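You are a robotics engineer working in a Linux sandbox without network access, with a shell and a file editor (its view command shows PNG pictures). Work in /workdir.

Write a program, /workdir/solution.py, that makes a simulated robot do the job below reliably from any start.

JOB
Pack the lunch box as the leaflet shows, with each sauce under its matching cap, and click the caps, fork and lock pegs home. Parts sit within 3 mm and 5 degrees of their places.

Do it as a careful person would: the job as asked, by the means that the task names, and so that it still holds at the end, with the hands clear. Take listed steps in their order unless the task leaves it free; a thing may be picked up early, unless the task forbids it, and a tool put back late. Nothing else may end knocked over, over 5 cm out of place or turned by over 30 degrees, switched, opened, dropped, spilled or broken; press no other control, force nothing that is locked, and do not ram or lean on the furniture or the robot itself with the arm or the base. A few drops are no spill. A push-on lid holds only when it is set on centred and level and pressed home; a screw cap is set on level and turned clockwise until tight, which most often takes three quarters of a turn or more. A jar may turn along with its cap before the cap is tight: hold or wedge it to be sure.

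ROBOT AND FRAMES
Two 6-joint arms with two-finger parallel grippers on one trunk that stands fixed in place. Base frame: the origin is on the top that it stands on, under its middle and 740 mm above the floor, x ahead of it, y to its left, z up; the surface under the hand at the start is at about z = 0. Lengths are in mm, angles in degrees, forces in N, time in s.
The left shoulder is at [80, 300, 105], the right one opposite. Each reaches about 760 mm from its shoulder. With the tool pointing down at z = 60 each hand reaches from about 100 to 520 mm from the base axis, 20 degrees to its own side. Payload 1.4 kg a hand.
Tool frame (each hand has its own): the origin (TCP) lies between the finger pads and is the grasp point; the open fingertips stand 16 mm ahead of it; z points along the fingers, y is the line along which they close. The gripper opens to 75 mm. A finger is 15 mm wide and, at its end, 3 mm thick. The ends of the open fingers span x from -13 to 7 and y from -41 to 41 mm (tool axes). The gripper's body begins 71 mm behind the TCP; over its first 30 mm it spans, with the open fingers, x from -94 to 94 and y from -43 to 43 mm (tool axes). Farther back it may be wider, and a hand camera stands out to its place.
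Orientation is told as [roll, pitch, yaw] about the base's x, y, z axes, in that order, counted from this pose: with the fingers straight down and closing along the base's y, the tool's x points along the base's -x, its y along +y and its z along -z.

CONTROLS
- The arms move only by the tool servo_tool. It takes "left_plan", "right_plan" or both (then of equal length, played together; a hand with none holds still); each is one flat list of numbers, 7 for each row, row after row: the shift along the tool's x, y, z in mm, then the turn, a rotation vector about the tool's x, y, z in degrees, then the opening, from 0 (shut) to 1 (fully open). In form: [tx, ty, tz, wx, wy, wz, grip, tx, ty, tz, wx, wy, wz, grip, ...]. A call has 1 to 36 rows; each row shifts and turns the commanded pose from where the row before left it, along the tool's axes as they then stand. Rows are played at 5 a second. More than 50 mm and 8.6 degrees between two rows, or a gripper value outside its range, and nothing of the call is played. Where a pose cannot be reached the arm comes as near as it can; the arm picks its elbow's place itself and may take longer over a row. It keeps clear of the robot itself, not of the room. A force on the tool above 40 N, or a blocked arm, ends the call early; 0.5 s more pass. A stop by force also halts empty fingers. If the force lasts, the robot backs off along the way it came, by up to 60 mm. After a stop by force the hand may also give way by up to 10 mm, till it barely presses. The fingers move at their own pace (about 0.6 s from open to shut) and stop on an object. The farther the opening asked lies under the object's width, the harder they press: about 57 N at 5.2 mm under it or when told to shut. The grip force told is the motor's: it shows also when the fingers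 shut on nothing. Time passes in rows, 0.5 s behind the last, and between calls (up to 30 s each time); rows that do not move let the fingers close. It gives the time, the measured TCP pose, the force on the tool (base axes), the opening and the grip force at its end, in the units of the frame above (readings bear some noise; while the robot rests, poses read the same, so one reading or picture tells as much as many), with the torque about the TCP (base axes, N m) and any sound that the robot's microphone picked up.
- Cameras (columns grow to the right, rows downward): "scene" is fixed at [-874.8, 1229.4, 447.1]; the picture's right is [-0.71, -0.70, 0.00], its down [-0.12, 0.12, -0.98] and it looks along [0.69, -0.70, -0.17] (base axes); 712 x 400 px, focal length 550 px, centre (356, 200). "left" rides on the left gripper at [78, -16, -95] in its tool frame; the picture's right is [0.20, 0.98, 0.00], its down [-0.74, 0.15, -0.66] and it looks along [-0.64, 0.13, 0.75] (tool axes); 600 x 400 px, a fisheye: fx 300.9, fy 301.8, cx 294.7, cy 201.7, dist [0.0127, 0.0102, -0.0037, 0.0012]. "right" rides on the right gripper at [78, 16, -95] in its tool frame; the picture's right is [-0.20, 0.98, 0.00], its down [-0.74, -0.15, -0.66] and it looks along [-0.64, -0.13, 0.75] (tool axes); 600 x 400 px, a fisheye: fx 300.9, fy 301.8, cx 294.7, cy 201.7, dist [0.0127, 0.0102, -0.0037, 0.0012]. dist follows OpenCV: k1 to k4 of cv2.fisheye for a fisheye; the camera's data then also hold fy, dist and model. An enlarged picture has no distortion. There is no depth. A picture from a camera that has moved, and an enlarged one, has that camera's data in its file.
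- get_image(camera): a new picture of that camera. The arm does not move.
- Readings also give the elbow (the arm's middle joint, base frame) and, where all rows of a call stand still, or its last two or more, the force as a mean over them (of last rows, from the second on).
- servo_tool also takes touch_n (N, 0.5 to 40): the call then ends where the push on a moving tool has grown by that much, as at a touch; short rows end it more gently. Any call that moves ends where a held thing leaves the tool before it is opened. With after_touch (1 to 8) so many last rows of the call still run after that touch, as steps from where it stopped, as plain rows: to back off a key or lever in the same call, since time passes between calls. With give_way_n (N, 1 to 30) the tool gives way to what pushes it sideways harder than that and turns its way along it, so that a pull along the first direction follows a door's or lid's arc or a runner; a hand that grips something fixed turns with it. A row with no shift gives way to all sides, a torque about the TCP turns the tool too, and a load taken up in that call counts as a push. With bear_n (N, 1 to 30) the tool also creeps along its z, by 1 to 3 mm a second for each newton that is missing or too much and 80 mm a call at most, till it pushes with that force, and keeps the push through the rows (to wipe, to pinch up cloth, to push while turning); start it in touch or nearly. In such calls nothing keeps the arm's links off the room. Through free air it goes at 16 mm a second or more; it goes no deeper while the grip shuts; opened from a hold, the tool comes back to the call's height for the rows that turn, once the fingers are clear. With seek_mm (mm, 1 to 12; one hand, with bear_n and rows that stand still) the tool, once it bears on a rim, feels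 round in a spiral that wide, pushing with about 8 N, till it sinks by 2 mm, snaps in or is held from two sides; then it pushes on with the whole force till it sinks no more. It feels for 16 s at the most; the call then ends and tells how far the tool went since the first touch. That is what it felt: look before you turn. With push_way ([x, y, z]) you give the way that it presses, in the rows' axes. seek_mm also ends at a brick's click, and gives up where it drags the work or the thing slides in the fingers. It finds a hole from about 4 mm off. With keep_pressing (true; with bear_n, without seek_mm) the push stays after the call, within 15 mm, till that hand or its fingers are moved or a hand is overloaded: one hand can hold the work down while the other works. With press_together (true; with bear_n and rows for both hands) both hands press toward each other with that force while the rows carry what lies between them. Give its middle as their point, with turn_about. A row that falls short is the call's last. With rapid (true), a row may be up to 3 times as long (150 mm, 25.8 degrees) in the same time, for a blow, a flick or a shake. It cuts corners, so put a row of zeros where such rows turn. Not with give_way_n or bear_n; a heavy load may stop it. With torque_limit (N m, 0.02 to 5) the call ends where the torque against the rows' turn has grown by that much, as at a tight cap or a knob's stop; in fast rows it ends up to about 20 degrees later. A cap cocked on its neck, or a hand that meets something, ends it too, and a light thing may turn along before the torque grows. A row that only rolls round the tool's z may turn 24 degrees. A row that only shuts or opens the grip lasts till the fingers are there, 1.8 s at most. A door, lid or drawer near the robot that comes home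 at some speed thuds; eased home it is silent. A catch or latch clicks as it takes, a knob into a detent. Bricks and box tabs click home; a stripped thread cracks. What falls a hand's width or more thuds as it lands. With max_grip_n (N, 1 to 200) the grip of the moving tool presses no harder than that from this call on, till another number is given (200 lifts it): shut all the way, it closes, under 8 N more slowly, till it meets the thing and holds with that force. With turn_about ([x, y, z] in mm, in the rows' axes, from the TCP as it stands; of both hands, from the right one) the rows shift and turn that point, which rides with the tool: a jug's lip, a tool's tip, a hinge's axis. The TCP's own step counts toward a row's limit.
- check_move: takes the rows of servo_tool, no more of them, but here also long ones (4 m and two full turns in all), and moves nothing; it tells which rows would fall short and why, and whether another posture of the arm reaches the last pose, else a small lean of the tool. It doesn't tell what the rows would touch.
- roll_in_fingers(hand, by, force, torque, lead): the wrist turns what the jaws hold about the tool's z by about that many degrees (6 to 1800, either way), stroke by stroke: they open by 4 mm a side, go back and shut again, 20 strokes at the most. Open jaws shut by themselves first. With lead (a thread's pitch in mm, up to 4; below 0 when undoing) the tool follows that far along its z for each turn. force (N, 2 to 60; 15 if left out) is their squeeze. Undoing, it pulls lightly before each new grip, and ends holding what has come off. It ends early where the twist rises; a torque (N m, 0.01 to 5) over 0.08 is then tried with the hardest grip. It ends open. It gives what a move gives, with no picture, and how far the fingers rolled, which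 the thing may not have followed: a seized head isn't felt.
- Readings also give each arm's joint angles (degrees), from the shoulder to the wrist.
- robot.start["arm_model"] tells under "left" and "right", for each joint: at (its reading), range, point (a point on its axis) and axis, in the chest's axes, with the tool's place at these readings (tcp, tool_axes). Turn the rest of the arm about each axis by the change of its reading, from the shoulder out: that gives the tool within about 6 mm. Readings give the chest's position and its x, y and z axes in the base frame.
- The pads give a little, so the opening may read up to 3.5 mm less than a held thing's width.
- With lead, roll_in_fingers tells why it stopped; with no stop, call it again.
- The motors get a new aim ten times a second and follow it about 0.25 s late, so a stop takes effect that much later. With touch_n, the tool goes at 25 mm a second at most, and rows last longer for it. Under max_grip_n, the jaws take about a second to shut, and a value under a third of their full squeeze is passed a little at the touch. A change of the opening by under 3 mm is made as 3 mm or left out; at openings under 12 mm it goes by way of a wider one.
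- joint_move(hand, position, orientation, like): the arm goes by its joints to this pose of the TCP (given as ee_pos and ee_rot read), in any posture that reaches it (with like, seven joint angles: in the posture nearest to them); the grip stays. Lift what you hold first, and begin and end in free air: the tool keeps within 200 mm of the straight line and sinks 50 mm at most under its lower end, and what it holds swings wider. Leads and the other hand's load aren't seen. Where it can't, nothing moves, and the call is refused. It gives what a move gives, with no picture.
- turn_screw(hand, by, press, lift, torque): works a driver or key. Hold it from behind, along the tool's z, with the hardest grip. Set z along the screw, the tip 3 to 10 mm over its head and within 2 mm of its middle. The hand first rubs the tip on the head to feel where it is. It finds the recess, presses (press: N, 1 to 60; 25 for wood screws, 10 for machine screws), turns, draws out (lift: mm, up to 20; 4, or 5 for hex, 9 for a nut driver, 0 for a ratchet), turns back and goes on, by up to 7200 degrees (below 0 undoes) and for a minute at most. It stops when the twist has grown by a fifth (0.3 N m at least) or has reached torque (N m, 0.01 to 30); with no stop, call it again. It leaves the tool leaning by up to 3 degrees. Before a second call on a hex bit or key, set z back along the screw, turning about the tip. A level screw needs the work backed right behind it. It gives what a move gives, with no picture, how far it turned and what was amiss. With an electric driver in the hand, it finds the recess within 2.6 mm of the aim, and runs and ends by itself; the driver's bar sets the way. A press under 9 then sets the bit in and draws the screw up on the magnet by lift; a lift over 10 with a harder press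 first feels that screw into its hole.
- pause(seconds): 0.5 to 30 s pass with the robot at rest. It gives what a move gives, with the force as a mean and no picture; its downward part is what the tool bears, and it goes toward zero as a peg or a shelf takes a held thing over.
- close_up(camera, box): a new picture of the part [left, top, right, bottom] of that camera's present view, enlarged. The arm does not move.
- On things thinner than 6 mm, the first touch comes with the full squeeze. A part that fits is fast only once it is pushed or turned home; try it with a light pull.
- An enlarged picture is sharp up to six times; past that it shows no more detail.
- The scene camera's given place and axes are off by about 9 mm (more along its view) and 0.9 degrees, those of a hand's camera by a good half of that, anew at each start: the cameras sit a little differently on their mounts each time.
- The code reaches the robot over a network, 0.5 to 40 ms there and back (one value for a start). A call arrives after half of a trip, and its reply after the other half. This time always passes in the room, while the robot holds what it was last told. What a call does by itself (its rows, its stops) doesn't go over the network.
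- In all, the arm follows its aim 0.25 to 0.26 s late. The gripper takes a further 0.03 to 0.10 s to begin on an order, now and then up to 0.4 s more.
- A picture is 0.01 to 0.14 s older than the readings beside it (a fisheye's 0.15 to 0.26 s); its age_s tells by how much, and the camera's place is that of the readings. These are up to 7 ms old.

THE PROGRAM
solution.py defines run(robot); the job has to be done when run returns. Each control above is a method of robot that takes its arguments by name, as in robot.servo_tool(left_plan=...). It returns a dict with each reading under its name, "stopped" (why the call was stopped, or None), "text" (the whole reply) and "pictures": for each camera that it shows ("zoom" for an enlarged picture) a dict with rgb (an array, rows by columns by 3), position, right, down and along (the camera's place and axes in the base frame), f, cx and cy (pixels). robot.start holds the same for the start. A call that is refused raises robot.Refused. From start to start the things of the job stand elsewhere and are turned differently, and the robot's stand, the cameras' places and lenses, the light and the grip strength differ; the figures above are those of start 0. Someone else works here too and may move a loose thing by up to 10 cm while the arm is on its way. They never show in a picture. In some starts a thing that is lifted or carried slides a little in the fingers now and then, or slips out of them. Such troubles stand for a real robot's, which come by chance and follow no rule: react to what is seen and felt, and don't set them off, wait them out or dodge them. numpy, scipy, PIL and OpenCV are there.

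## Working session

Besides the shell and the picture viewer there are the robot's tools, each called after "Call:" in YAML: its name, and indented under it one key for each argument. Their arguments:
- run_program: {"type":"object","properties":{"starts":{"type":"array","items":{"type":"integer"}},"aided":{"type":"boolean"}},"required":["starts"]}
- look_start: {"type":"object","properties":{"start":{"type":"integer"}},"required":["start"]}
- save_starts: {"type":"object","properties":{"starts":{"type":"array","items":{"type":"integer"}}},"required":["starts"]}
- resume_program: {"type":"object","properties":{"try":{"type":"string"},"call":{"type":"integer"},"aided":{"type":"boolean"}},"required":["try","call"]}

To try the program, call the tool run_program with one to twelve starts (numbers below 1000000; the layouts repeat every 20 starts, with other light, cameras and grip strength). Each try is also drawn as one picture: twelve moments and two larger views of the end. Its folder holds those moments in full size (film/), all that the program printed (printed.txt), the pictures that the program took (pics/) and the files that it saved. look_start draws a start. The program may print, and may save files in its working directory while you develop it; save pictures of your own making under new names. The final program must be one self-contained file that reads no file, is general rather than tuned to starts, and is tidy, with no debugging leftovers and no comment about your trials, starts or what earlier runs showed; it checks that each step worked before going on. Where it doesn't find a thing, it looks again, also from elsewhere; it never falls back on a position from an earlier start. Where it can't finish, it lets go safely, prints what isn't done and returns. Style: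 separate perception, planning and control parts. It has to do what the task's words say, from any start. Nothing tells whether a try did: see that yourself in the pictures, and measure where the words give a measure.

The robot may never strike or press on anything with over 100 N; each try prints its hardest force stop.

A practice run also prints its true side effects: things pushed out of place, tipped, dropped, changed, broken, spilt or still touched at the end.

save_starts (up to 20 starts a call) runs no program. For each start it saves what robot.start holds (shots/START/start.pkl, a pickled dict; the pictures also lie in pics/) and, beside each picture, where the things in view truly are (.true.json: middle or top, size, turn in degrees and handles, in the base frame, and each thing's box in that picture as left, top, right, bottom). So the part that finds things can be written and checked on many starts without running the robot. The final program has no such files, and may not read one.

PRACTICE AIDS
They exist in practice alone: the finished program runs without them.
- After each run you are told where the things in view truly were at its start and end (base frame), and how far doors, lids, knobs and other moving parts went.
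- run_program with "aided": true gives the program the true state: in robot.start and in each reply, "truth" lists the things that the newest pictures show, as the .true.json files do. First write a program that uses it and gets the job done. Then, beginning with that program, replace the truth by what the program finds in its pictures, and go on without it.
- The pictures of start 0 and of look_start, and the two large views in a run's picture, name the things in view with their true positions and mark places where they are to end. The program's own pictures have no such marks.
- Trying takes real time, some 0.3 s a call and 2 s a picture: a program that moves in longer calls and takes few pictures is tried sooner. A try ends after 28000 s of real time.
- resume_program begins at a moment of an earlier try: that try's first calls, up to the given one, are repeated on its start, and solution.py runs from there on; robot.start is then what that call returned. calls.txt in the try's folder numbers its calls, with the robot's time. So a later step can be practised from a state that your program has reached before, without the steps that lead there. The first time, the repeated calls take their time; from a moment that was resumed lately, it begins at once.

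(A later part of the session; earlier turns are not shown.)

```bash
cd /workdir; cat src/g_job.py
```

```text
# ======================================================================================
# The job: looking for things
# ======================================================================================

NUDGED = (0.7, 0.7, 0, 0, 0, 0.4)  # doubt that the box gains when something is put into it
PUSHED = (6, 6, 0.3, 0.3, 0.3, 4)  # doubt about a resting thing that is not quite where it was
GRIPPED = (0.8, 0.4, 1, 0.5, 1.2, 0.5)  # doubt about a part in the fingers, in the tool's axes
PICKED_UP = (1.5, 0.4, 2.5, 1, 5, 1)  # the same after a fall
CARRIED = (0.3, 0.1, 0.3, 0.2, 0.5, 0.2)
SLID = (2, 0.3, 7, 0.3, 4, 0.3)
SEATED = (1, 1, 1, 1, 1, 1)  # doubt about a part that was let go in its seat
TAMPED = (1, 1, 3, 2, 2, 1)
UNSEATED = (4, 4, 4, 5, 5, 4)
PROBES = [(0, 0), (0, 0), (-1.4, 0), (1.4, 0), (0, 1), (0, -1)]  # where to aim, in the tool's axes, after each miss


class Scout:
    """Moves the hands' cameras about until things are found. One arm at a time is at work."""

    def __init__(self, robot):
        self.world = World(robot.start)
        self.arms = {name: Arm(robot, self.world, name) for name in SIDES}
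        self.arm, self.box, self.just_found = self.arms["left"], self.world.add(BOX), None

    def use(self, name):
        """Gives the middle of the table to one arm; the other goes to its own side."""
        if self.arm.name != name:
            self.arm.park()
        self.arm = self.arms[name]

    def calibrate(self, arm):
        arm.park()
        for opening in (FULL_OPENING, 42, 14):
            arm.grip(opening, rest=3)
            self.world.see_fingers(arm.hand, arm.picture())

    def survey_box(self, colours):
        """Looks at the box from several sides, which also shows the arm's errors. Gives the rings' colours."""
        sightings = 0
        for count, (x, y) in enumerate([(310, 0), (300, 70), (300, -70), (380, 0), (230, 0), (310, 0), (310, 0)]):
            target = self.box.pose[:3, 3] + (0, 0, 40) if self.box.found else (x, y, 40)
            view = self.arm.view_of(target, 250, count)
            if self.observe(view, self.box, target, 220):
                sightings += 1
                colours = colours or self.world.read_marks(self.arm.hand, view, self.box)
            if sightings >= 3 and colours:
                break
        return colours

    def survey(self, parts):
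        """Looks over the arm's side of the table until its tray and the parts are found."""
        tray, hand = self.world.add(TRAY), self.arm.hand
        for thing in [tray] + parts:
            thing.local = flat_pose(320, 300 * hand.side, 0)
        for count, (x, y) in enumerate([(-45, 0), (10, -30), (-50, 40), (-70, -50), (40, 40), (0, -110), (0, 110)]):
            middle = tray.pose[:3, 3]
            view = self.arm.view_of(middle + (x, y * hand.side, 20), 260, int(count > 1))
            for thing in [tray] + parts:
                if thing.found:
                    seen = self.world.see(hand, view, thing)
                    thing.found = seen.good() or seen.in_view < 2 * thing.shape.radius
                if not thing.found and tray.found and count < 3:
                    self.world.search(hand, view, thing, tray.pose[:3, 3], 200, lowest=1)
                elif not thing.found:
                    self.world.search(hand, view, thing, middle, 260)
            if count and all(thing.found for thing in [tray] + parts):
                break
        self.world.holders += [(part.kind.holder, part.pose) for part in parts if part.found and part.kind.holder]

    def observe(self, view, thing, middle=None, radius=135):
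        """Updates a resting thing from a picture, searching for it if it has been moved."""
        if thing.found and self.world.see(self.arm.hand, view, thing, (PUSHED, pose(thing.middle))).good():
            return True
        middle = thing.middle if middle is None else middle
        return not thing.handled and self.world.search(self.arm.hand, view, thing, middle, radius)

    def pinpoint(self, thing, fit):
        """Checks where a thing seems to lie in a first shot by two more from close by, and takes that for its pose."""
        shots = list(fit.shots)
        for count, distance in enumerate((210, 170)):
            view = self.arm.view_of(fit.middle, distance, count + 1)
            if self.observe(view, thing, fit.middle, 45):
                return True
            shots.insert(0, self.world.shot(self.arm.hand, view, thing))
        fit = self.world.locate(thing, shots, fit.middle, 25)
        if fit and len(fit.sightings) > 1 and fit.merit > 0:
            self.world.adopt(self.arm.hand, thing, fit)
            if thing.middle[2] > 8 and outside(self.box.shape, self.box.pose, thing.middle[:2]) == 0:
                thing.attach(self.box)
        return thing.found

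    def find(self, thing):
        """Looks for a lost thing where it last was, and then all around."""
        last, ruled_out = np.r_[thing.middle[:2], 25], []
        around = [np.array([x, y, 25]) for x in (210, 380) for y in range(-420, 421, 140)]
        for target in [last, last] + sorted(around, key=lambda place: np.linalg.norm(place - last)):
            if not self.arm.load and target[1] * self.arm.hand.side < -90:
                self.use("left" if target[1] > 0 else "right")
            view = self.arm.view_of(target, 250)
            if not self.observe(view, thing, target, 200) and thing is not self.box:
                self.world.see(self.arm.hand, view, self.box, (PUSHED,))
                fit = self.world.locate(thing, [self.world.shot(self.arm.hand, view, thing)], target, 160, ruled_out)
                ruled_out = [fit] if fit and not self.pinpoint(thing, fit) else []
            if thing.found:
                self.just_found = thing
                return
        raise Stuck(f"the {thing.name} was not found")


# ======================================================================================
# The job: handling things
# ======================================================================================


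class Handler(Scout):
    """Takes, puts down, puts in and presses home, by sight."""

    def approach(self, thing, hold, opening):
        """Brings the fingers to just over a hold on a thing, looking on the way."""
        arm, planned, trusted, self.just_found = self.arm, thing.pose, self.just_found is thing, None
        arm.travel(stand_off(self.world, planned @ hold))
        if not self.observe(arm.picture(), thing) and not trusted:
            thing.lose()
        if thing.found and not apart(planned, thing.pose, 15, 10):
            arm.opening = opening
            arm.glide(above(thing.pose @ hold, 24), 10, 3)
            self.observe(arm.picture(), thing)
        if not thing.found or apart(planned, thing.pose, 15, 10):
            raise Trouble(f"the {thing.name} is not where it was")
        arm.settle(above(thing.pose @ hold, 20), 1.0)
        arm.glide(above(thing.pose @ hold, 5), 8, 1)

    def reach_round(self, thing, hold, opening, shallow=False):
        """Brings the open fingers to a hold; in a shallow one their tips come to rest on the thing."""
        self.approach(thing, hold, opening)
        if shallow:
            self.arm.settle(above(thing.pose @ hold, 4), 0.7, 3)
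            self.arm.glide(above(thing.pose @ hold, -2.5), 3, 2, free=False)
        else:
            self.arm.glide(thing.pose @ hold, 4, 1)
            self.arm.settle(thing.pose @ hold, 0.8, 3)

    def drag(self, hold, opening, path):
        """Pinches the box and slides it along the path."""
        arm, box = self.arm, self.box
        self.reach_round(box, hold, opening)
        arm.grip(0, 40)
        start = box.pose
        hold = inverse(start) @ arm.pose
        try:
            arm.follow(lifted(np.r_[start[None], path] @ hold, 4), 14, 1, free=False)
            arm.glide(path[-1] @ hold, 6, 2, free=False)
            arm.glide(arm.pose, rest=1, free=False)
        finally:
            there = arm.pose @ inverse(hold)
            box.reset(None, flat_pose(*there[:2, 3], 0, yaw_of(there)), (5, 5, 0.2, 0.1, 0.1, 3))
            arm.grip(opening)
        arm.back_off()
        if not self.observe(arm.picture(), box):
            box.lose()
            self.find(box)

    def check_hold(self, step):
        if not (step.part.held and -9 < self.arm.hand.opening - step.grasp.width < 5 and self.arm.holds()):
            step.part.lose()
            raise Trouble(f"the {step.part.name} is not in the fingers")

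    def take(self, step):
        """Closes the fingers on the part."""
        part = step.part
        step.grasp, step.spot = plan_pick(self.world, step)
        self.use(step.grasp.hand.name)
        arm, hold = self.arm, step.grasp.holds[0]
        roll, opening = plan_reach(self.world, part, step.grasp)
        arm.hand.failures.append(part.pose @ hold)
        self.reach_round(part, hold @ roll, opening, step.grasp.shallow)
        miss = six_of(inverse(hold @ PAD) @ inverse(part.pose) @ arm.pose @ PAD)
        if np.linalg.norm(miss[:3]) > 4:
            part.lose()
            raise Trouble(f"the fingers did not get round the {part.name}")
        for opening in (step.width + 2, step.shut, step.shut - 3.5) if step.shut else (0,):
            if opening >= step.shut or not arm.holds():
                with suppress(Trouble):  # a soft thing that yields can pass for one that has left the fingers
                    arm.grip(opening, step.squeeze)
        miss *= (not step.grasp.shallow) * np.array((1, 0, 1, 0, 0, 0)) + (0, 0, 0, 0, 1, 0)
        part.reset(arm.hand.tool, inverse(hold @ PAD @ pose_of(miss) @ inverse(PAD)), np.zeros(6))
        part.loosen(PICKED_UP if part.handled else GRIPPED, arm.pose @ PAD)
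        part.handled, step.clicked = True, False
        self.check_hold(step)
        arm.hand.failures.pop()

    def pick(self, step):
        self.take(step)
        self.arm.glide(lifted(self.arm.pose, 25), 8, 0, free=False)
        self.check_hold(step)

    def put_down(self, step):
        """Sets the held part on its spot and lets go."""
        arm, part = self.arm, step.part
        if any(not apart(failed, step.spot @ inverse(part.local), 15, 15) for failed in arm.hand.failures):
            step.spot = plan_put_down(self.world, part, step.grasp)
        arm.hand.failures.append(step.spot @ inverse(part.local))
        arm.travel(lifted(arm.hand.failures[-1], 30))
        self.check_hold(step)
        self.world.see(arm.hand, arm.picture(), part, (SLID, arm.pose @ PAD))
        goal = step.spot @ inverse(part.local)
        arm.settle(lifted(goal, 10), 1.0, point=part.local)
        arm.glide(lifted(goal, -2 if step.shut else -5), 4, 2, free=False)
        arm.glide(arm.pose, rest=1, free=False)
        arm.grip(step.grasp.width + 12)
        arm.hand.failures.pop()
        part.lose()
        arm.back_off()

    def watch(self, step, repeated=False):
        """Looks at the held part and at what it goes onto."""
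        self.check_hold(step)
        arm, part, before = self.arm, step.part, self.box.pose
        view = arm.picture()
        if not repeated:
            part.loosen(CARRIED, arm.pose @ PAD)
        self.world.see(arm.hand, view, part, (SLID, arm.pose @ PAD), repeated)
        seen = self.world.see(arm.hand, view, self.box, (PUSHED,))
        if step.host is not self.box:
            seen = max(seen, self.world.see(arm.hand, view, step.host), key=Match.good)
        if not seen.good() and seen.in_view > 80 and not self.observe(view, self.box):
            self.box.lose()
        if not self.box.found or apart(before, self.box.pose, 8, 5):
            raise Trouble("the box is not where it was")

    def lower(self, step, rise):
        self.arm.sink(step.tool(rise), step.guide + 1 - rise)

    def align(self, step, rise):
        """Brings the held part to so far above its goal, by sight."""
        self.lower(step, rise)
        for _ in range(3):
            self.arm.send([], 2)
            self.watch(step, repeated=True)
            if np.linalg.norm(step.offset()[:2]) < 0.8 and np.abs(step.offset()[3:5]).max() < 1.2:
                return
            self.arm.settle(step.tool(rise), 0.6, 4, step.part.local)

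    def push_home(self, step, point):
        """Presses harder and harder through a point that the tool carries, until the part clicks."""
        arm, lowest = self.arm, self.arm.pose[2, 3] - step.proud - 5
        for share in (0.5, 0.9, 1.3, 1.6, 1.9):
            if not arm.clicks and arm.pose[2, 3] > lowest:
                arm.press(np.array([0, 0, -share * step.push]), point)

    def let_go(self, step):
        """Leaves the held part in its seat; one that can be pushed home in the fingers is pushed first."""
        arm, part = self.arm, step.part
        if step.pushed_in_fingers:
            self.push_home(step, part.local)
        arm.glide(arm.pose, rest=1, free=False)
        arm.grip(step.grasp.width + 6)
        step.presume_seated(SEATED)
        self.box.loosen(NUDGED)
        arm.back_off()
        step.clicked = bool(step.push and arm.clicks)

    def place(self, step):
        arm, part = self.arm, step.part
        (step.goal,), (rise,), (merit,) = rate_places(self.world, step, step.grasp.only(inverse(part.local)))
        if merit < POOREST:
            step.spot = plan_put_down(self.world, part, step.grasp)
            raise Trouble(f"the {part.name} needs another grasp")
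        beside = (inverse(step.host.pose) @ step.tool(0))[:2, :2] @ PROBES[step.misses % len(PROBES)]
        step.goal, seat = pose((*beside, 0)) @ step.goal, (step.host.pose @ step.seat)[:3, 3]
        clear = headroom(self.world.obstacles(), seat) - seat[2]
        arm.travel(step.tool(clear))
        self.watch(step)
        arm.settle(step.tool(clear - 6), 1.0, point=part.local)
        self.align(step, step.guide + 4)
        arm.settle(step.tool(step.guide + 1.5), 0.5, 4, part.local)
        arm.clicks = 0
        self.lower(step, rise - 2)
        if step.offset()[2] > step.proud:
            self.box.loosen(NUDGED)
            self.watch(step)
        if step.offset()[2] > step.proud:
            step.misses += 1
            raise Trouble(f"the {part.name} does not go in")
        self.let_go(step)

    def tamp(self, step):
        """Presses on the part's top with shut fingertips."""
        arm, tips = self.arm, pose((0, 0, 16))
        hold = plan_tamp(self.world, step, arm.hand)
        self.approach(step.part, hold, 0)
        arm.clicks = 0
        arm.glide(step.part.pose @ hold, 4, 1, free=False)
        if step.push:
            self.push_home(step, tips)
        else:
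            arm.sink(step.host.pose @ step.nearest_seat() @ hold)
            arm.press(np.array([0, 0, -5.0]), tips)
        step.presume_seated(TAMPED)
        self.box.loosen(NUDGED)
        arm.back_off()
        step.clicked = bool(step.push and arm.clicks)

    def inspect(self, step):
        """Looks at a part, from other sides too unless it shows in its seat. False if it is not seen near there."""
        arm, part, shown = self.arm, step.part, None
        arm.view_yaws.insert(0, yaw_of(arm.pose @ DOWN))
        for count in range(3):
            view = arm.view_of(part.middle, 190, count) if count else arm.picture()
            self.observe(view, self.box)
            seen = self.world.see(arm.hand, view, part, (UNSEATED,))
            if step.error()[1] < -2.5:  # one picture tells little of depth, but nothing lies under its seat
                step.presume_seated(SEATED)
                seen = self.world.see(arm.hand, view, part)
            if seen.good() and (step.in_seat() or step.push and step.over_seat()):
                return True
            shown = part.local if seen.good() else shown
            step.presume_seated(SEATED)
        if shown is not None:
            part.reset(step.host, shown, TAMPED)
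        return shown is not None

    def is_home(self, step, seen=False):
        """Whether the part sits in its place; if it stands proud or has not clicked, it is pressed first."""
        for attempt in range(3):
            if not (seen and not attempt or self.inspect(step) or step.clicked):
                step.part.lose()
                return False
            if step.clicked or step.in_seat() and (not step.push or attempt == 2):
                return True
            if not step.over_seat() or step.shut or attempt == 2:
                return False
            if step.pushed_in_fingers:
                self.take(step)
                self.arm.clicks = 0
                self.let_go(step)
            else:
                self.tamp(step)


# ======================================================================================
# The job: the whole
# ======================================================================================


class Packer(Handler):
    """Finds the things, brings the box within reach of both arms and works through the leaflet."""

    def __init__(self, robot):
        super().__init__(robot)
        self.steps, self.done, self.berth = [], [], None

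    @property
    def todo(self):
        return [step for step in self.steps if step not in self.done]

    def prepare(self):
        colours = None
        for arm in self.arms.values():
            self.calibrate(arm)
        for name in SIDES:
            self.use(name)
            colours = self.survey_box(colours)
        if not colours:
            raise Stuck("the open box with its marked rings was not found")
        self.steps, things = leaflet_steps(colours), {BOX: self.box, CLOSED_BOX: self.box}
        for step in self.steps:
            step.part, step.host = self.world.add(step.kind), things[step.onto]
            things[step.kind] = step.part
        for name in reversed(SIDES):
            self.use(name)
            parts = [step.part for step in self.steps if step.hand == name]
            self.survey(sorted(parts, key=lambda part: -part.shape.radius))

    def bring_box(self, step):
        """Slides the box to where the steps that are left can be done, unless it stands there."""
        if self.berth is not None and not apart(self.berth, self.box.pose, 14, 7) and not lies_flat(step):
            return
        goal = plan_box_pose(self.world, self.box, self.steps, [step] if lies_flat(step) else self.todo)
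        hands = [arm.hand for arm in self.arms.values() if not arm.load]
        for _ in range(7):
            if not apart(goal, self.box.pose, 14, 7):
                break
            plan = plan_drag(self.world, hands, self.box, plan_box_path(self.world, self.box, goal))
            if plan is None:
                break
            self.use(plan[0])
            self.drag(*plan[1:])
        self.berth = None if lies_flat(step) else self.box.pose

    def advance(self, step):
        """Takes the part one move nearer to its place. True once it is home."""
        part = step.part
        for thing in (self.box, part):
            if not thing.found:
                self.find(thing)
        if self.just_found is part and step.over_seat():
            self.use(step.hand)
            part.attach(step.host)
            if self.is_home(step, seen=True) or not part.found:
                return part.found
        if not (part.held and step.grasp.shallow):
            self.bring_box(step)
        if not part.held:
            self.pick(step)
        self.use(step.grasp.hand.name)
        if step.spot is not None:
            self.put_down(step)
            return False
        self.place(step)
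        return self.is_home(step)

    def carry_out(self, step):
        for hand in self.world.hands.values():
            hand.failures.clear()
        for _ in range(20):
            try:
                if self.advance(step):
                    self.done.append(step)
                    return
            except Trouble as trouble:
                self.arm.recover(trouble)
        raise Stuck(f"the {step.part.name} could not be put in its place")

    def close_box(self):
        """From now on the box, its lid and all that is in it are one thing."""
        self.box.kind = CLOSED_BOX
        for step in self.done:
            step.part.found = False

    def review(self):
        """Looks over the uppermost parts once more. Those that are not in their places count as not done."""
        covered = (ICE_PACK, *POTS.values())
        for step in [step for step in self.done if step.part.found and step.kind not in covered]:
            if not self.inspect(step):
                step.part.lose()
                self.done.remove(step)

    def work(self):
        reviews = 0
        while self.todo:
            step = self.todo[0]
            self.carry_out(step)
            if step.kind is LID:
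                self.close_box()
            elif (not self.todo or self.todo[0].kind is LID) and reviews < 5:
                self.review()
                reviews += 1

    def finish(self):
        """Puts down what is still held and takes the hands clear."""
        for step, _ in itertools.product(self.steps, range(4)):
            if step.part.held:
                try:
                    self.use(step.grasp.hand.name)
                    step.spot = plan_put_down(self.world, step.part, step.grasp)
                    self.put_down(step)
                except (Stuck, Trouble) as trouble:
                    self.arm.recover(trouble)
        with suppress(Trouble):
            self.arm.park()


def run(robot):
    packer = Packer(robot)
    try:
        packer.prepare()
        packer.work()
        print("The lunch box is packed.")
    except (Stuck, Trouble) as reason:
        print(f"Stopped: {reason}. Not done: {', '.join(step.kind.name for step in packer.todo) or 'the whole job'}.")
    packer.finish()
```

```bash
cd /workdir; cat src/b_models.py
```

```text
# ======================================================================================
# Models: the arms
# ======================================================================================

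SIDES = {"left": 1, "right": -1}
JOINT_RANGE = np.array([[-148, 173], [-88, 118], [2, 175], [-88, 88], [2, 178], [-118, 118]])
FLANGE = pose((166.3, 0, -44), [[0, 0, 1], [0, 1, 0], [-1, 0, 0]])
DOWN = pose(axes=np.diag([-1.0, 1.0, -1.0]))
FULL_OPENING = 75.0


def shoulder(side):
    return np.array([60.0, 300.0 * side, 105.0])


def chain(side, angles):
    """The tool's pose at these joint angles or at an array of them, and the frame and axis of each joint."""
    links = [(shoulder(side), (0, 0, -side), 0), ((20, 0, 0), (0, 1, 0), 0), ((0, 0, 264), (0, 1, 0), 90),
             ((245, 0, 60), (0, 1, 0), 0), ((74.05, 0, 0), (0, 0, side), 90), ((0, 0, 0), (-side, 0, 0), 0)]
    frame, joints = np.eye(4), []
    for (place, axis, zero), angle in zip(links, np.moveaxis(angles, -1, 0)):
        frame = frame @ pose(place) @ hinge(axis, angle - zero)
        joints.append((frame, np.array(axis, float)))
    return frame @ FLANGE, joints


def joints_for(side, tools):
    """Joint angles for one tool pose or an array of them; nan beyond the arm's length."""
    x, y, z = (tools[..., :3, i] for i in range(3))
    wrist = tools[..., :3, 3] - 166.3 * z - 44.0 * x - shoulder(side)
    azimuth = np.arctan2(wrist[..., 1], wrist[..., 0])
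    left = np.stack([-np.sin(azimuth), np.cos(azimuth), 0 * azimuth], -1)
    pitch = np.arctan2(-z[..., 2], z[..., 0] * left[..., 1] - z[..., 1] * left[..., 0])
    out = np.hypot(wrist[..., 0], wrist[..., 1]) - 20 - 74.05 * np.cos(pitch)
    up = wrist[..., 2] + 74.05 * np.sin(pitch)
    span = np.hypot(out, up)
    cosine = (264 ** 2 + span ** 2 - 245 ** 2 - 60 ** 2) / (2 * 264 * span)
    upper = np.arctan2(out, up) - np.arccos(np.where(np.abs(cosine) < 1, cosine, np.nan))
    fore = np.arctan2(264 * np.cos(upper) - up, out - 264 * np.sin(upper)) + np.arctan2(60, 245)
    yaw = np.arcsin((z * left).sum(-1))
    roll = np.arctan2(-(x * left).sum(-1), (y * left).sum(-1))
    return np.degrees(np.stack([-side * azimuth, upper, np.pi / 2 + fore - upper, pitch - fore,
                                np.pi / 2 + side * yaw, side * roll], -1))


# Balls round the left hand's camera, body, heel and fingers: the middle of each in the tool's axes, and its radius.
HAND_BALLS = np.array([(78, -16, -113, 23), (74, -19, -80, 15), (-7, 48, -64, 22), (-7, -48, -64, 22),
                       (-73, 63, -64, 14), (-73, -63, -64, 14), (-9, 35, -11, 17), (-9, -35, -11, 17)])


def foot_margin(side, angles):
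    """How far the hand stays from its arm's foot, and from the shoulder that turns on it, at these joint angles."""
    balls, gaps = np.c_[HAND_BALLS[:, :3] * (1, side, 1), np.ones(len(HAND_BALLS))].T, []
    for swing, ahead, half, rounding in ((1, 0, (11, 76, 18), 41), (0, 16, (12, 0, 117), 39)):
        middles = np.swapaxes(chain(side, angles * (swing, 1, 1, 1, 1, 1))[0] @ balls, -1, -2)[..., :3]
        beyond = np.abs(middles - shoulder(side) * (1, 1, 0) - (ahead, 0, 0)) - half
        gaps.append((np.linalg.norm(beyond.clip(0), axis=-1) - rounding - HAND_BALLS[:, 3]).min(-1))
    return np.minimum(*gaps)


def camera_mount(side):
    along, right = np.array([-0.643, 0.133 * side, 0.754]), np.array([0.2026 * side, 0.979, 0])
    along /= np.linalg.norm(along)
    down = np.cross(along, right) / np.linalg.norm(np.cross(along, right))
    return pose((77.9, -16.1 * side, -94.7), np.c_[np.cross(down, along), down, along])


@dataclass(eq=False)
class Shape:
    """The solids whose outlines show in a picture, and those that take up room if they are others."""
    looks: list
    bulk: list = None
    overlap: tuple = ()  # two of the looks that show only where they overlap
    mark: tuple = None  # a colour, and the height at which the middle shows that colour

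    def __post_init__(self):
        self.bulk = self.bulk or [solid for solid in self.looks if not solid.flat]
        self.corners = np.concatenate([solid.corners for solid in self.bulk])
        self.radius = np.linalg.norm(self.corners[:, :2], axis=1).max()
        self.height = self.corners[:, 2].max()


# Cross-sections of a finger in the tool's axes: z, its two edges in x, and its thickness.
FINGER = [(16, -4, 4.4, 2.8), (15, -5.3, 5.4, 3), (5, -14.6, 5.4, 4.7), (-3, -21.6, 5.4, 6.2),
          (-10, -27.8, 5.4, 7.1), (-23, -39.6, 5.4, 12.2), (-43, -87.6, 5.4, 20.6), (-53, -93.6, 5.4, 24.7)]


def finger_sections(opening):
    """The four corners of each cross-section of each finger."""
    sections = []
    for z, back, front, thickness in FINGER:
        inner = max(0, -0.066 * z)
        sections.append([(front, inner, z), (front, thickness, z), (back, inner, z),
                         (back, inner + 0.7 * (thickness - inner), z)])
    one = np.array(sections) + (0, opening / 2, 0)
    return np.array([one, one * (1, -1, 1)])


@lru_cache(maxsize=64)
def hand_shape(opening):
    fingers = [Solid(np.r_[a, b], "dark") for finger in finger_sections(opening) for a, b in zip(finger, finger[1:])]
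    return Shape(fingers, fingers + [block(-130, 6.4, -90, 90, -120, -48), block(-80, 6.4, -40, 40, -260, -120)])


@lru_cache(maxsize=None)
def hand_points(opening):
    """Points along the edges of the fingers and of the gripper's underside, and under the camera and the wrist."""
    half = max(43, opening / 2 + 25)
    body = np.array([(6, -half, -60), (-92, -half, -47), (-92, half, -47), (6, half, -60)])
    edges = [edge for finger in finger_sections(opening) for a, b in zip(finger, finger[1:]) for edge in zip(a, b)]
    edges += zip(body, np.roll(body, 1, 0))
    edges = [np.linspace(a, b, int(np.linalg.norm(b - a) / 3) + 1, endpoint=False) for a, b in edges]
    camera = [(x, y, z) for x, z in ((68, -101), (86, -87), (100, -104)) for y in np.linspace(-33, 33, 5)]
    wrist = [(x, y, -166) for x in (-85, 5) for y in (-35, 0, 35)]
    return np.concatenate(edges + [camera, wrist])


# ======================================================================================
# Models: the things. Each has its origin in the middle of its foot and its length along x.
# ======================================================================================

BOTH = (1, -1)
# How things may come to lie after a fall: turns about their x, then about their y.
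ROLLS = [(0, pitch) for pitch in range(0, 181, 30)]
TOPPLES = [(roll, 0) for roll in (0, 30, 60, 84)] + [(60, 20), (60, -20), (84, 20), (84, -20)]
STAYS_FLAT = [(0, 0), (0, 22), (0, -22), (25, 0), (-25, 0)]


@dataclass(eq=False)
class Kind:
    """A sort of thing; turned by its period it is the same again, and a round one has none."""
    name: str
    shape: Shape
    period: float
    lies: list = None
    toppled: Shape = None  # how it looks from the side or from below
    in_hand: Shape = None  # how it looks in the fingers, if they squeeze or shade it
    holder: Shape = None  # what it stands in or lies on at first
    vagueness: float = 1.0  # how loosely its outline follows the model
    rest: float = 0.0  # how far its holder raises it
    hollow: bool = False  # whether only a rim tells its underside from its top

    def shape_at(self, frame):
        return self.toppled if self.toppled and tilt_of(frame) > 40 else self.shape


def walls(x, y, thickness, z0, z1, colour):
    return ([block(s * x, s * (x - thickness), -y + 3, y - 3, z0, z1, colour) for s in BOTH]
            + [block(-x + 3, x - 3, s * y, s * (y - thickness), z0, z1, colour) for s in BOTH])


def tray_kind():
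    rings = [level(rounded(-145 + cut, 145 - cut, -130 + cut, 130 - cut, 12 - cut), z)
             for cut, z in ((1.7, 0), (0, 11), (1, 12.3))]
    bulk = walls(144, 129, 3, 1, 13, "grey") + [block(-142, 142, -127, 127, 1, 4, "grey", 10)]
    return Kind("tray", Shape([Solid(np.concatenate(rings), "grey")], bulk), 180, vagueness=8)


def box_kind():
    rings = [level(rounded(-95 + cut, 95 - cut, -75 + cut, 75 - cut, 9.9 - cut), z)
             for cut, z in ((4.7, 0), (0, 4.7), (0, 65.3), (0.7, 66))]
    ears = [block(-14.9, 14.9, s * 73, s * 98.9, 56.3, 66, "teal") for s in BOTH]
    holes = [disc(4.5, 66, "hole", 0, s * 88) for s in BOTH]
    ribs = [block(s * 86, s * 92, -1, 11, 4, 54, "teal") for s in BOTH] + [block(47, 59, -72, -66, 4, 54, "teal")]
    shell = walls(95, 75, 3, 4.7, 66, "teal") + [block(-91, 91, -71, 71, 0.7, 4, "teal", 6)]
    looks = [Solid(np.concatenate(rings), "teal")] + ears + holes
    return Kind("lunch box", Shape(looks, shell + ears + ribs, mark=("teal", 30)), 180)


def ice_pack_kind():
    lobe = block(29.7, 77.7, -23.5, 23.5, 0, 16, None, 6.4, 1.5).corners
    neck = [(x, s * (y - cut), z) for x, y in ((19.9, 14.5), (29.7, 23.5)) for s in BOTH
            for cut, z in ((1.5, 0), (0, 1.5), (0, 14.5), (1.5, 16))]
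    lobes = [Solid(np.r_[lobe[lobe[:, 0] > 60], neck] * (s, 1, 1), "blue") for s in BOTH]
    shape = Shape(lobes + [block(-23, 23, -14.5, 14.5, 0, 16, "blue", 0, 1.5)], mark=("blue", 12))
    return Kind("ice pack", shape, 180, STAYS_FLAT)


def wrap_kind():
    def shape(width):
        ring = [(width / 2 * np.cos(angle), 16 * np.sin(angle)) for angle in np.arange(20) * np.pi / 10]
        pieces = [("red", [(-6, 1), (6, 1)])] + [("white", [(6 * s, 1), (36 * s, 1)]) for s in BOTH]
        pieces += [("green", [(36 * s, 0.97), (60 * s, 0.97), (67.7 * s, 0.78)]) for s in BOTH]
        return Shape([Solid([(x, size * y, 16 + size * z) for x, size in profile for y, z in ring], colour)
                      for colour, profile in pieces], mark=("red", 28))
    return Kind("wrap", shape(37), 180, STAYS_FLAT[:2] + [(0, 45)], in_hand=shape(31), vagueness=4)


def divider_kind(name, length):
    plate, handle = (-length / 2, length / 2, -2.05, 2.05), (-14.7, 14.7, -5.8, 5.8)
    body = [block(*plate, 0, 50.7, "cream"), block(*handle, 36, 50.5, "cream")]
    tops = [block(*plate, 50.7, 50.75, "glare"), block(*handle, 50.5, 50.55, "glare")]
    face = [block(-14.7, 14.7, s * 5.8, s * 5.85, 36, 50.5, "rim", flat=True) for s in BOTH]
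    close_by = Shape([body[0], block(-15, 15, -5.9, 5.9, 36, 50.6, "cream", 3, 1.5)])
    holder = Shape([block(s * (length / 2 - 26), s * (length / 2 - 4), -9, 9, 0, 12) for s in BOTH])
    return Kind(name, Shape(body + tops, mark=("cream", 45)), 180, TOPPLES,
                Shape(body + face, mark=("cream", 25)), close_by, holder)


def pot_kind(colour, sauce, through_wall):
    body = lathe([(16.3, 0), (18.1, 1.8), (17.9, 44)], "clear")
    if colour == "white":  # the wall does not change this colour
        shape = Shape([disc(17.1, 38.5, colour), disc(17.6, 44, "rim"), body], mark=(colour, 38.5))
    else:
        shape = Shape([disc(17.1, 38.5, colour), disc(17.4, 44, colour), body], overlap=(0, 1), mark=(colour, 38.5))
    sauce_body = lathe([(17.6, 2), (17.6, 38.5)], through_wall)
    ends = [disc(17.9, 44, "rim"), disc(17.5, 1.5, "rim")]
    toppled = Shape([sauce_body] + ends, [sauce_body, body], mark=(through_wall, 22))
    return Kind(f"{sauce} pot", shape, 0, ROLLS[:5], toppled)


def cap_kind(colour):
    profile = [(20.45, 0), (20.45, 11), (19.5, 12)]
    looks = lathe(profile[colour == "white":], colour)  # in the shade, a white side is as grey as the tray
    whole = Shape([lathe(profile, colour)], mark=(colour, 6))
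    shape = Shape([looks], [lathe(profile)], mark=(colour, 10))
    return Kind(f"{colour} cap", shape, 0, ROLLS[:4], toppled=whole, in_hand=whole, hollow=True)


def shaker_kind():
    body, top = [(10.45, 0), (10.45, 33.8)], [(10.45, 33.8), (10.45, 45.7), (7.8, 49)]
    looks = [lathe([(10.5, 12), (10.5, 34)], "pink"), lathe(top, "metal"), disc(8, 49, "metal")]
    bulk = [lathe(body, "pink"), lathe(top)]
    toppled = Shape(bulk[:1] + looks[1:], bulk, mark=("pink", 20))
    return Kind("shaker", Shape(looks, bulk, mark=("pink", 20)), 0, ROLLS[:5], toppled,
                holder=Shape([lathe([(15, 0), (15, 12)])]), vagueness=2)


def lid_kind():
    ears = [block(-14.8, 14.8, s * 73, s * 98.9, 9.2, 10.8, "white") for s in BOTH]
    fittings = [block(-31.7, 31.7, -3.3, 11.1, 10.8, 31, "teal", 3, 2.5),
                block(-18, 18, -51.6, -32.5, 10.8, 19.2, "teal")]
    looks = [block(-95, 95, -75, 75, 9.2, 10.8, "white", 10, 0.6)] + ears + fittings
    holes = [disc(5, 10.8, "hole", 0, s * 88) for s in BOTH]
    shape = Shape(looks + holes, looks + [block(-91, 91, -71, 71, 0, 9.2, None, 7)], mark=("teal", 25))
    return Kind("lid", shape, 360, STAYS_FLAT)


def closed_box_kind():
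    lid = [[solid.moved(LID_SEAT) for solid in solids] for solids in (LID.shape.looks, LID.shape.bulk)]
    body = [solid for solid in BOX.shape.looks if not solid.flat]
    return Kind("closed box", Shape(body + lid[0], body + lid[1], mark=("teal", 85)), 360)


def fork_kind():
    def plate(*corners):
        return Solid([(x, y, z) for x, y in corners for z in (3, 3.7)], "green")
    head = plate(*[(x, s * y) for x, y in ((21, 6.1), (32.2, 11.9), (44, 11.9)) for s in BOTH])
    tines = [plate((43, s * 11.9), (43, s * 5.9), (64, s * 10.2), (64, s * 8)) for s in BOTH]
    middle = plate((43, 3), (43, -3), (64, 1), (64, -1))
    shape = Shape([block(-63.8, 21.5, -5.7, 5.7, 0, 10.8, "green", 1.3, 1.3), head, middle] + tines, mark=("green", 8))
    return Kind("fork", shape, 360, STAYS_FLAT, holder=Shape([block(-55, 25, -12, 12, -7, 0)]), rest=7)


def peg_kind():
    head = lathe([(7.85, 13.3), (8.85, 14.3), (8.85, 27.1), (6.4, 30)], "orange")
    whole = [head, lathe([(4.3, 0), (4.3, 13.3)], "orange")]
    return Kind("lock peg", Shape([head], whole, mark=("orange", 23)), 0, ROLLS, Shape(whole, mark=("orange", 21)),
                holder=Shape([lathe([(8, 0), (8, 13)])]))


POT_RINGS = [(-68, -36), (-22, -36), (24, -36)]
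LID_SEAT = flat_pose(0, 0, 60)
TRAY, BOX, LID, ICE_PACK, WRAP = tray_kind(), box_kind(), lid_kind(), ice_pack_kind(), wrap_kind()
CLOSED_BOX, SHAKER, FORK, PEG = closed_box_kind(), shaker_kind(), fork_kind(), peg_kind()
LONG_DIVIDER, SHORT_DIVIDER = divider_kind("long divider", 182), divider_kind("short divider", 73)
DIVIDERS = (LONG_DIVIDER, SHORT_DIVIDER)
POTS = {"red": pot_kind("red", "ketchup", "mauve"), "yellow": pot_kind("yellow", "mustard", "tan"),
        "white": pot_kind("white", "mayo", "milky")}
CAPS = {colour: cap_kind(colour) for colour in POTS}
```

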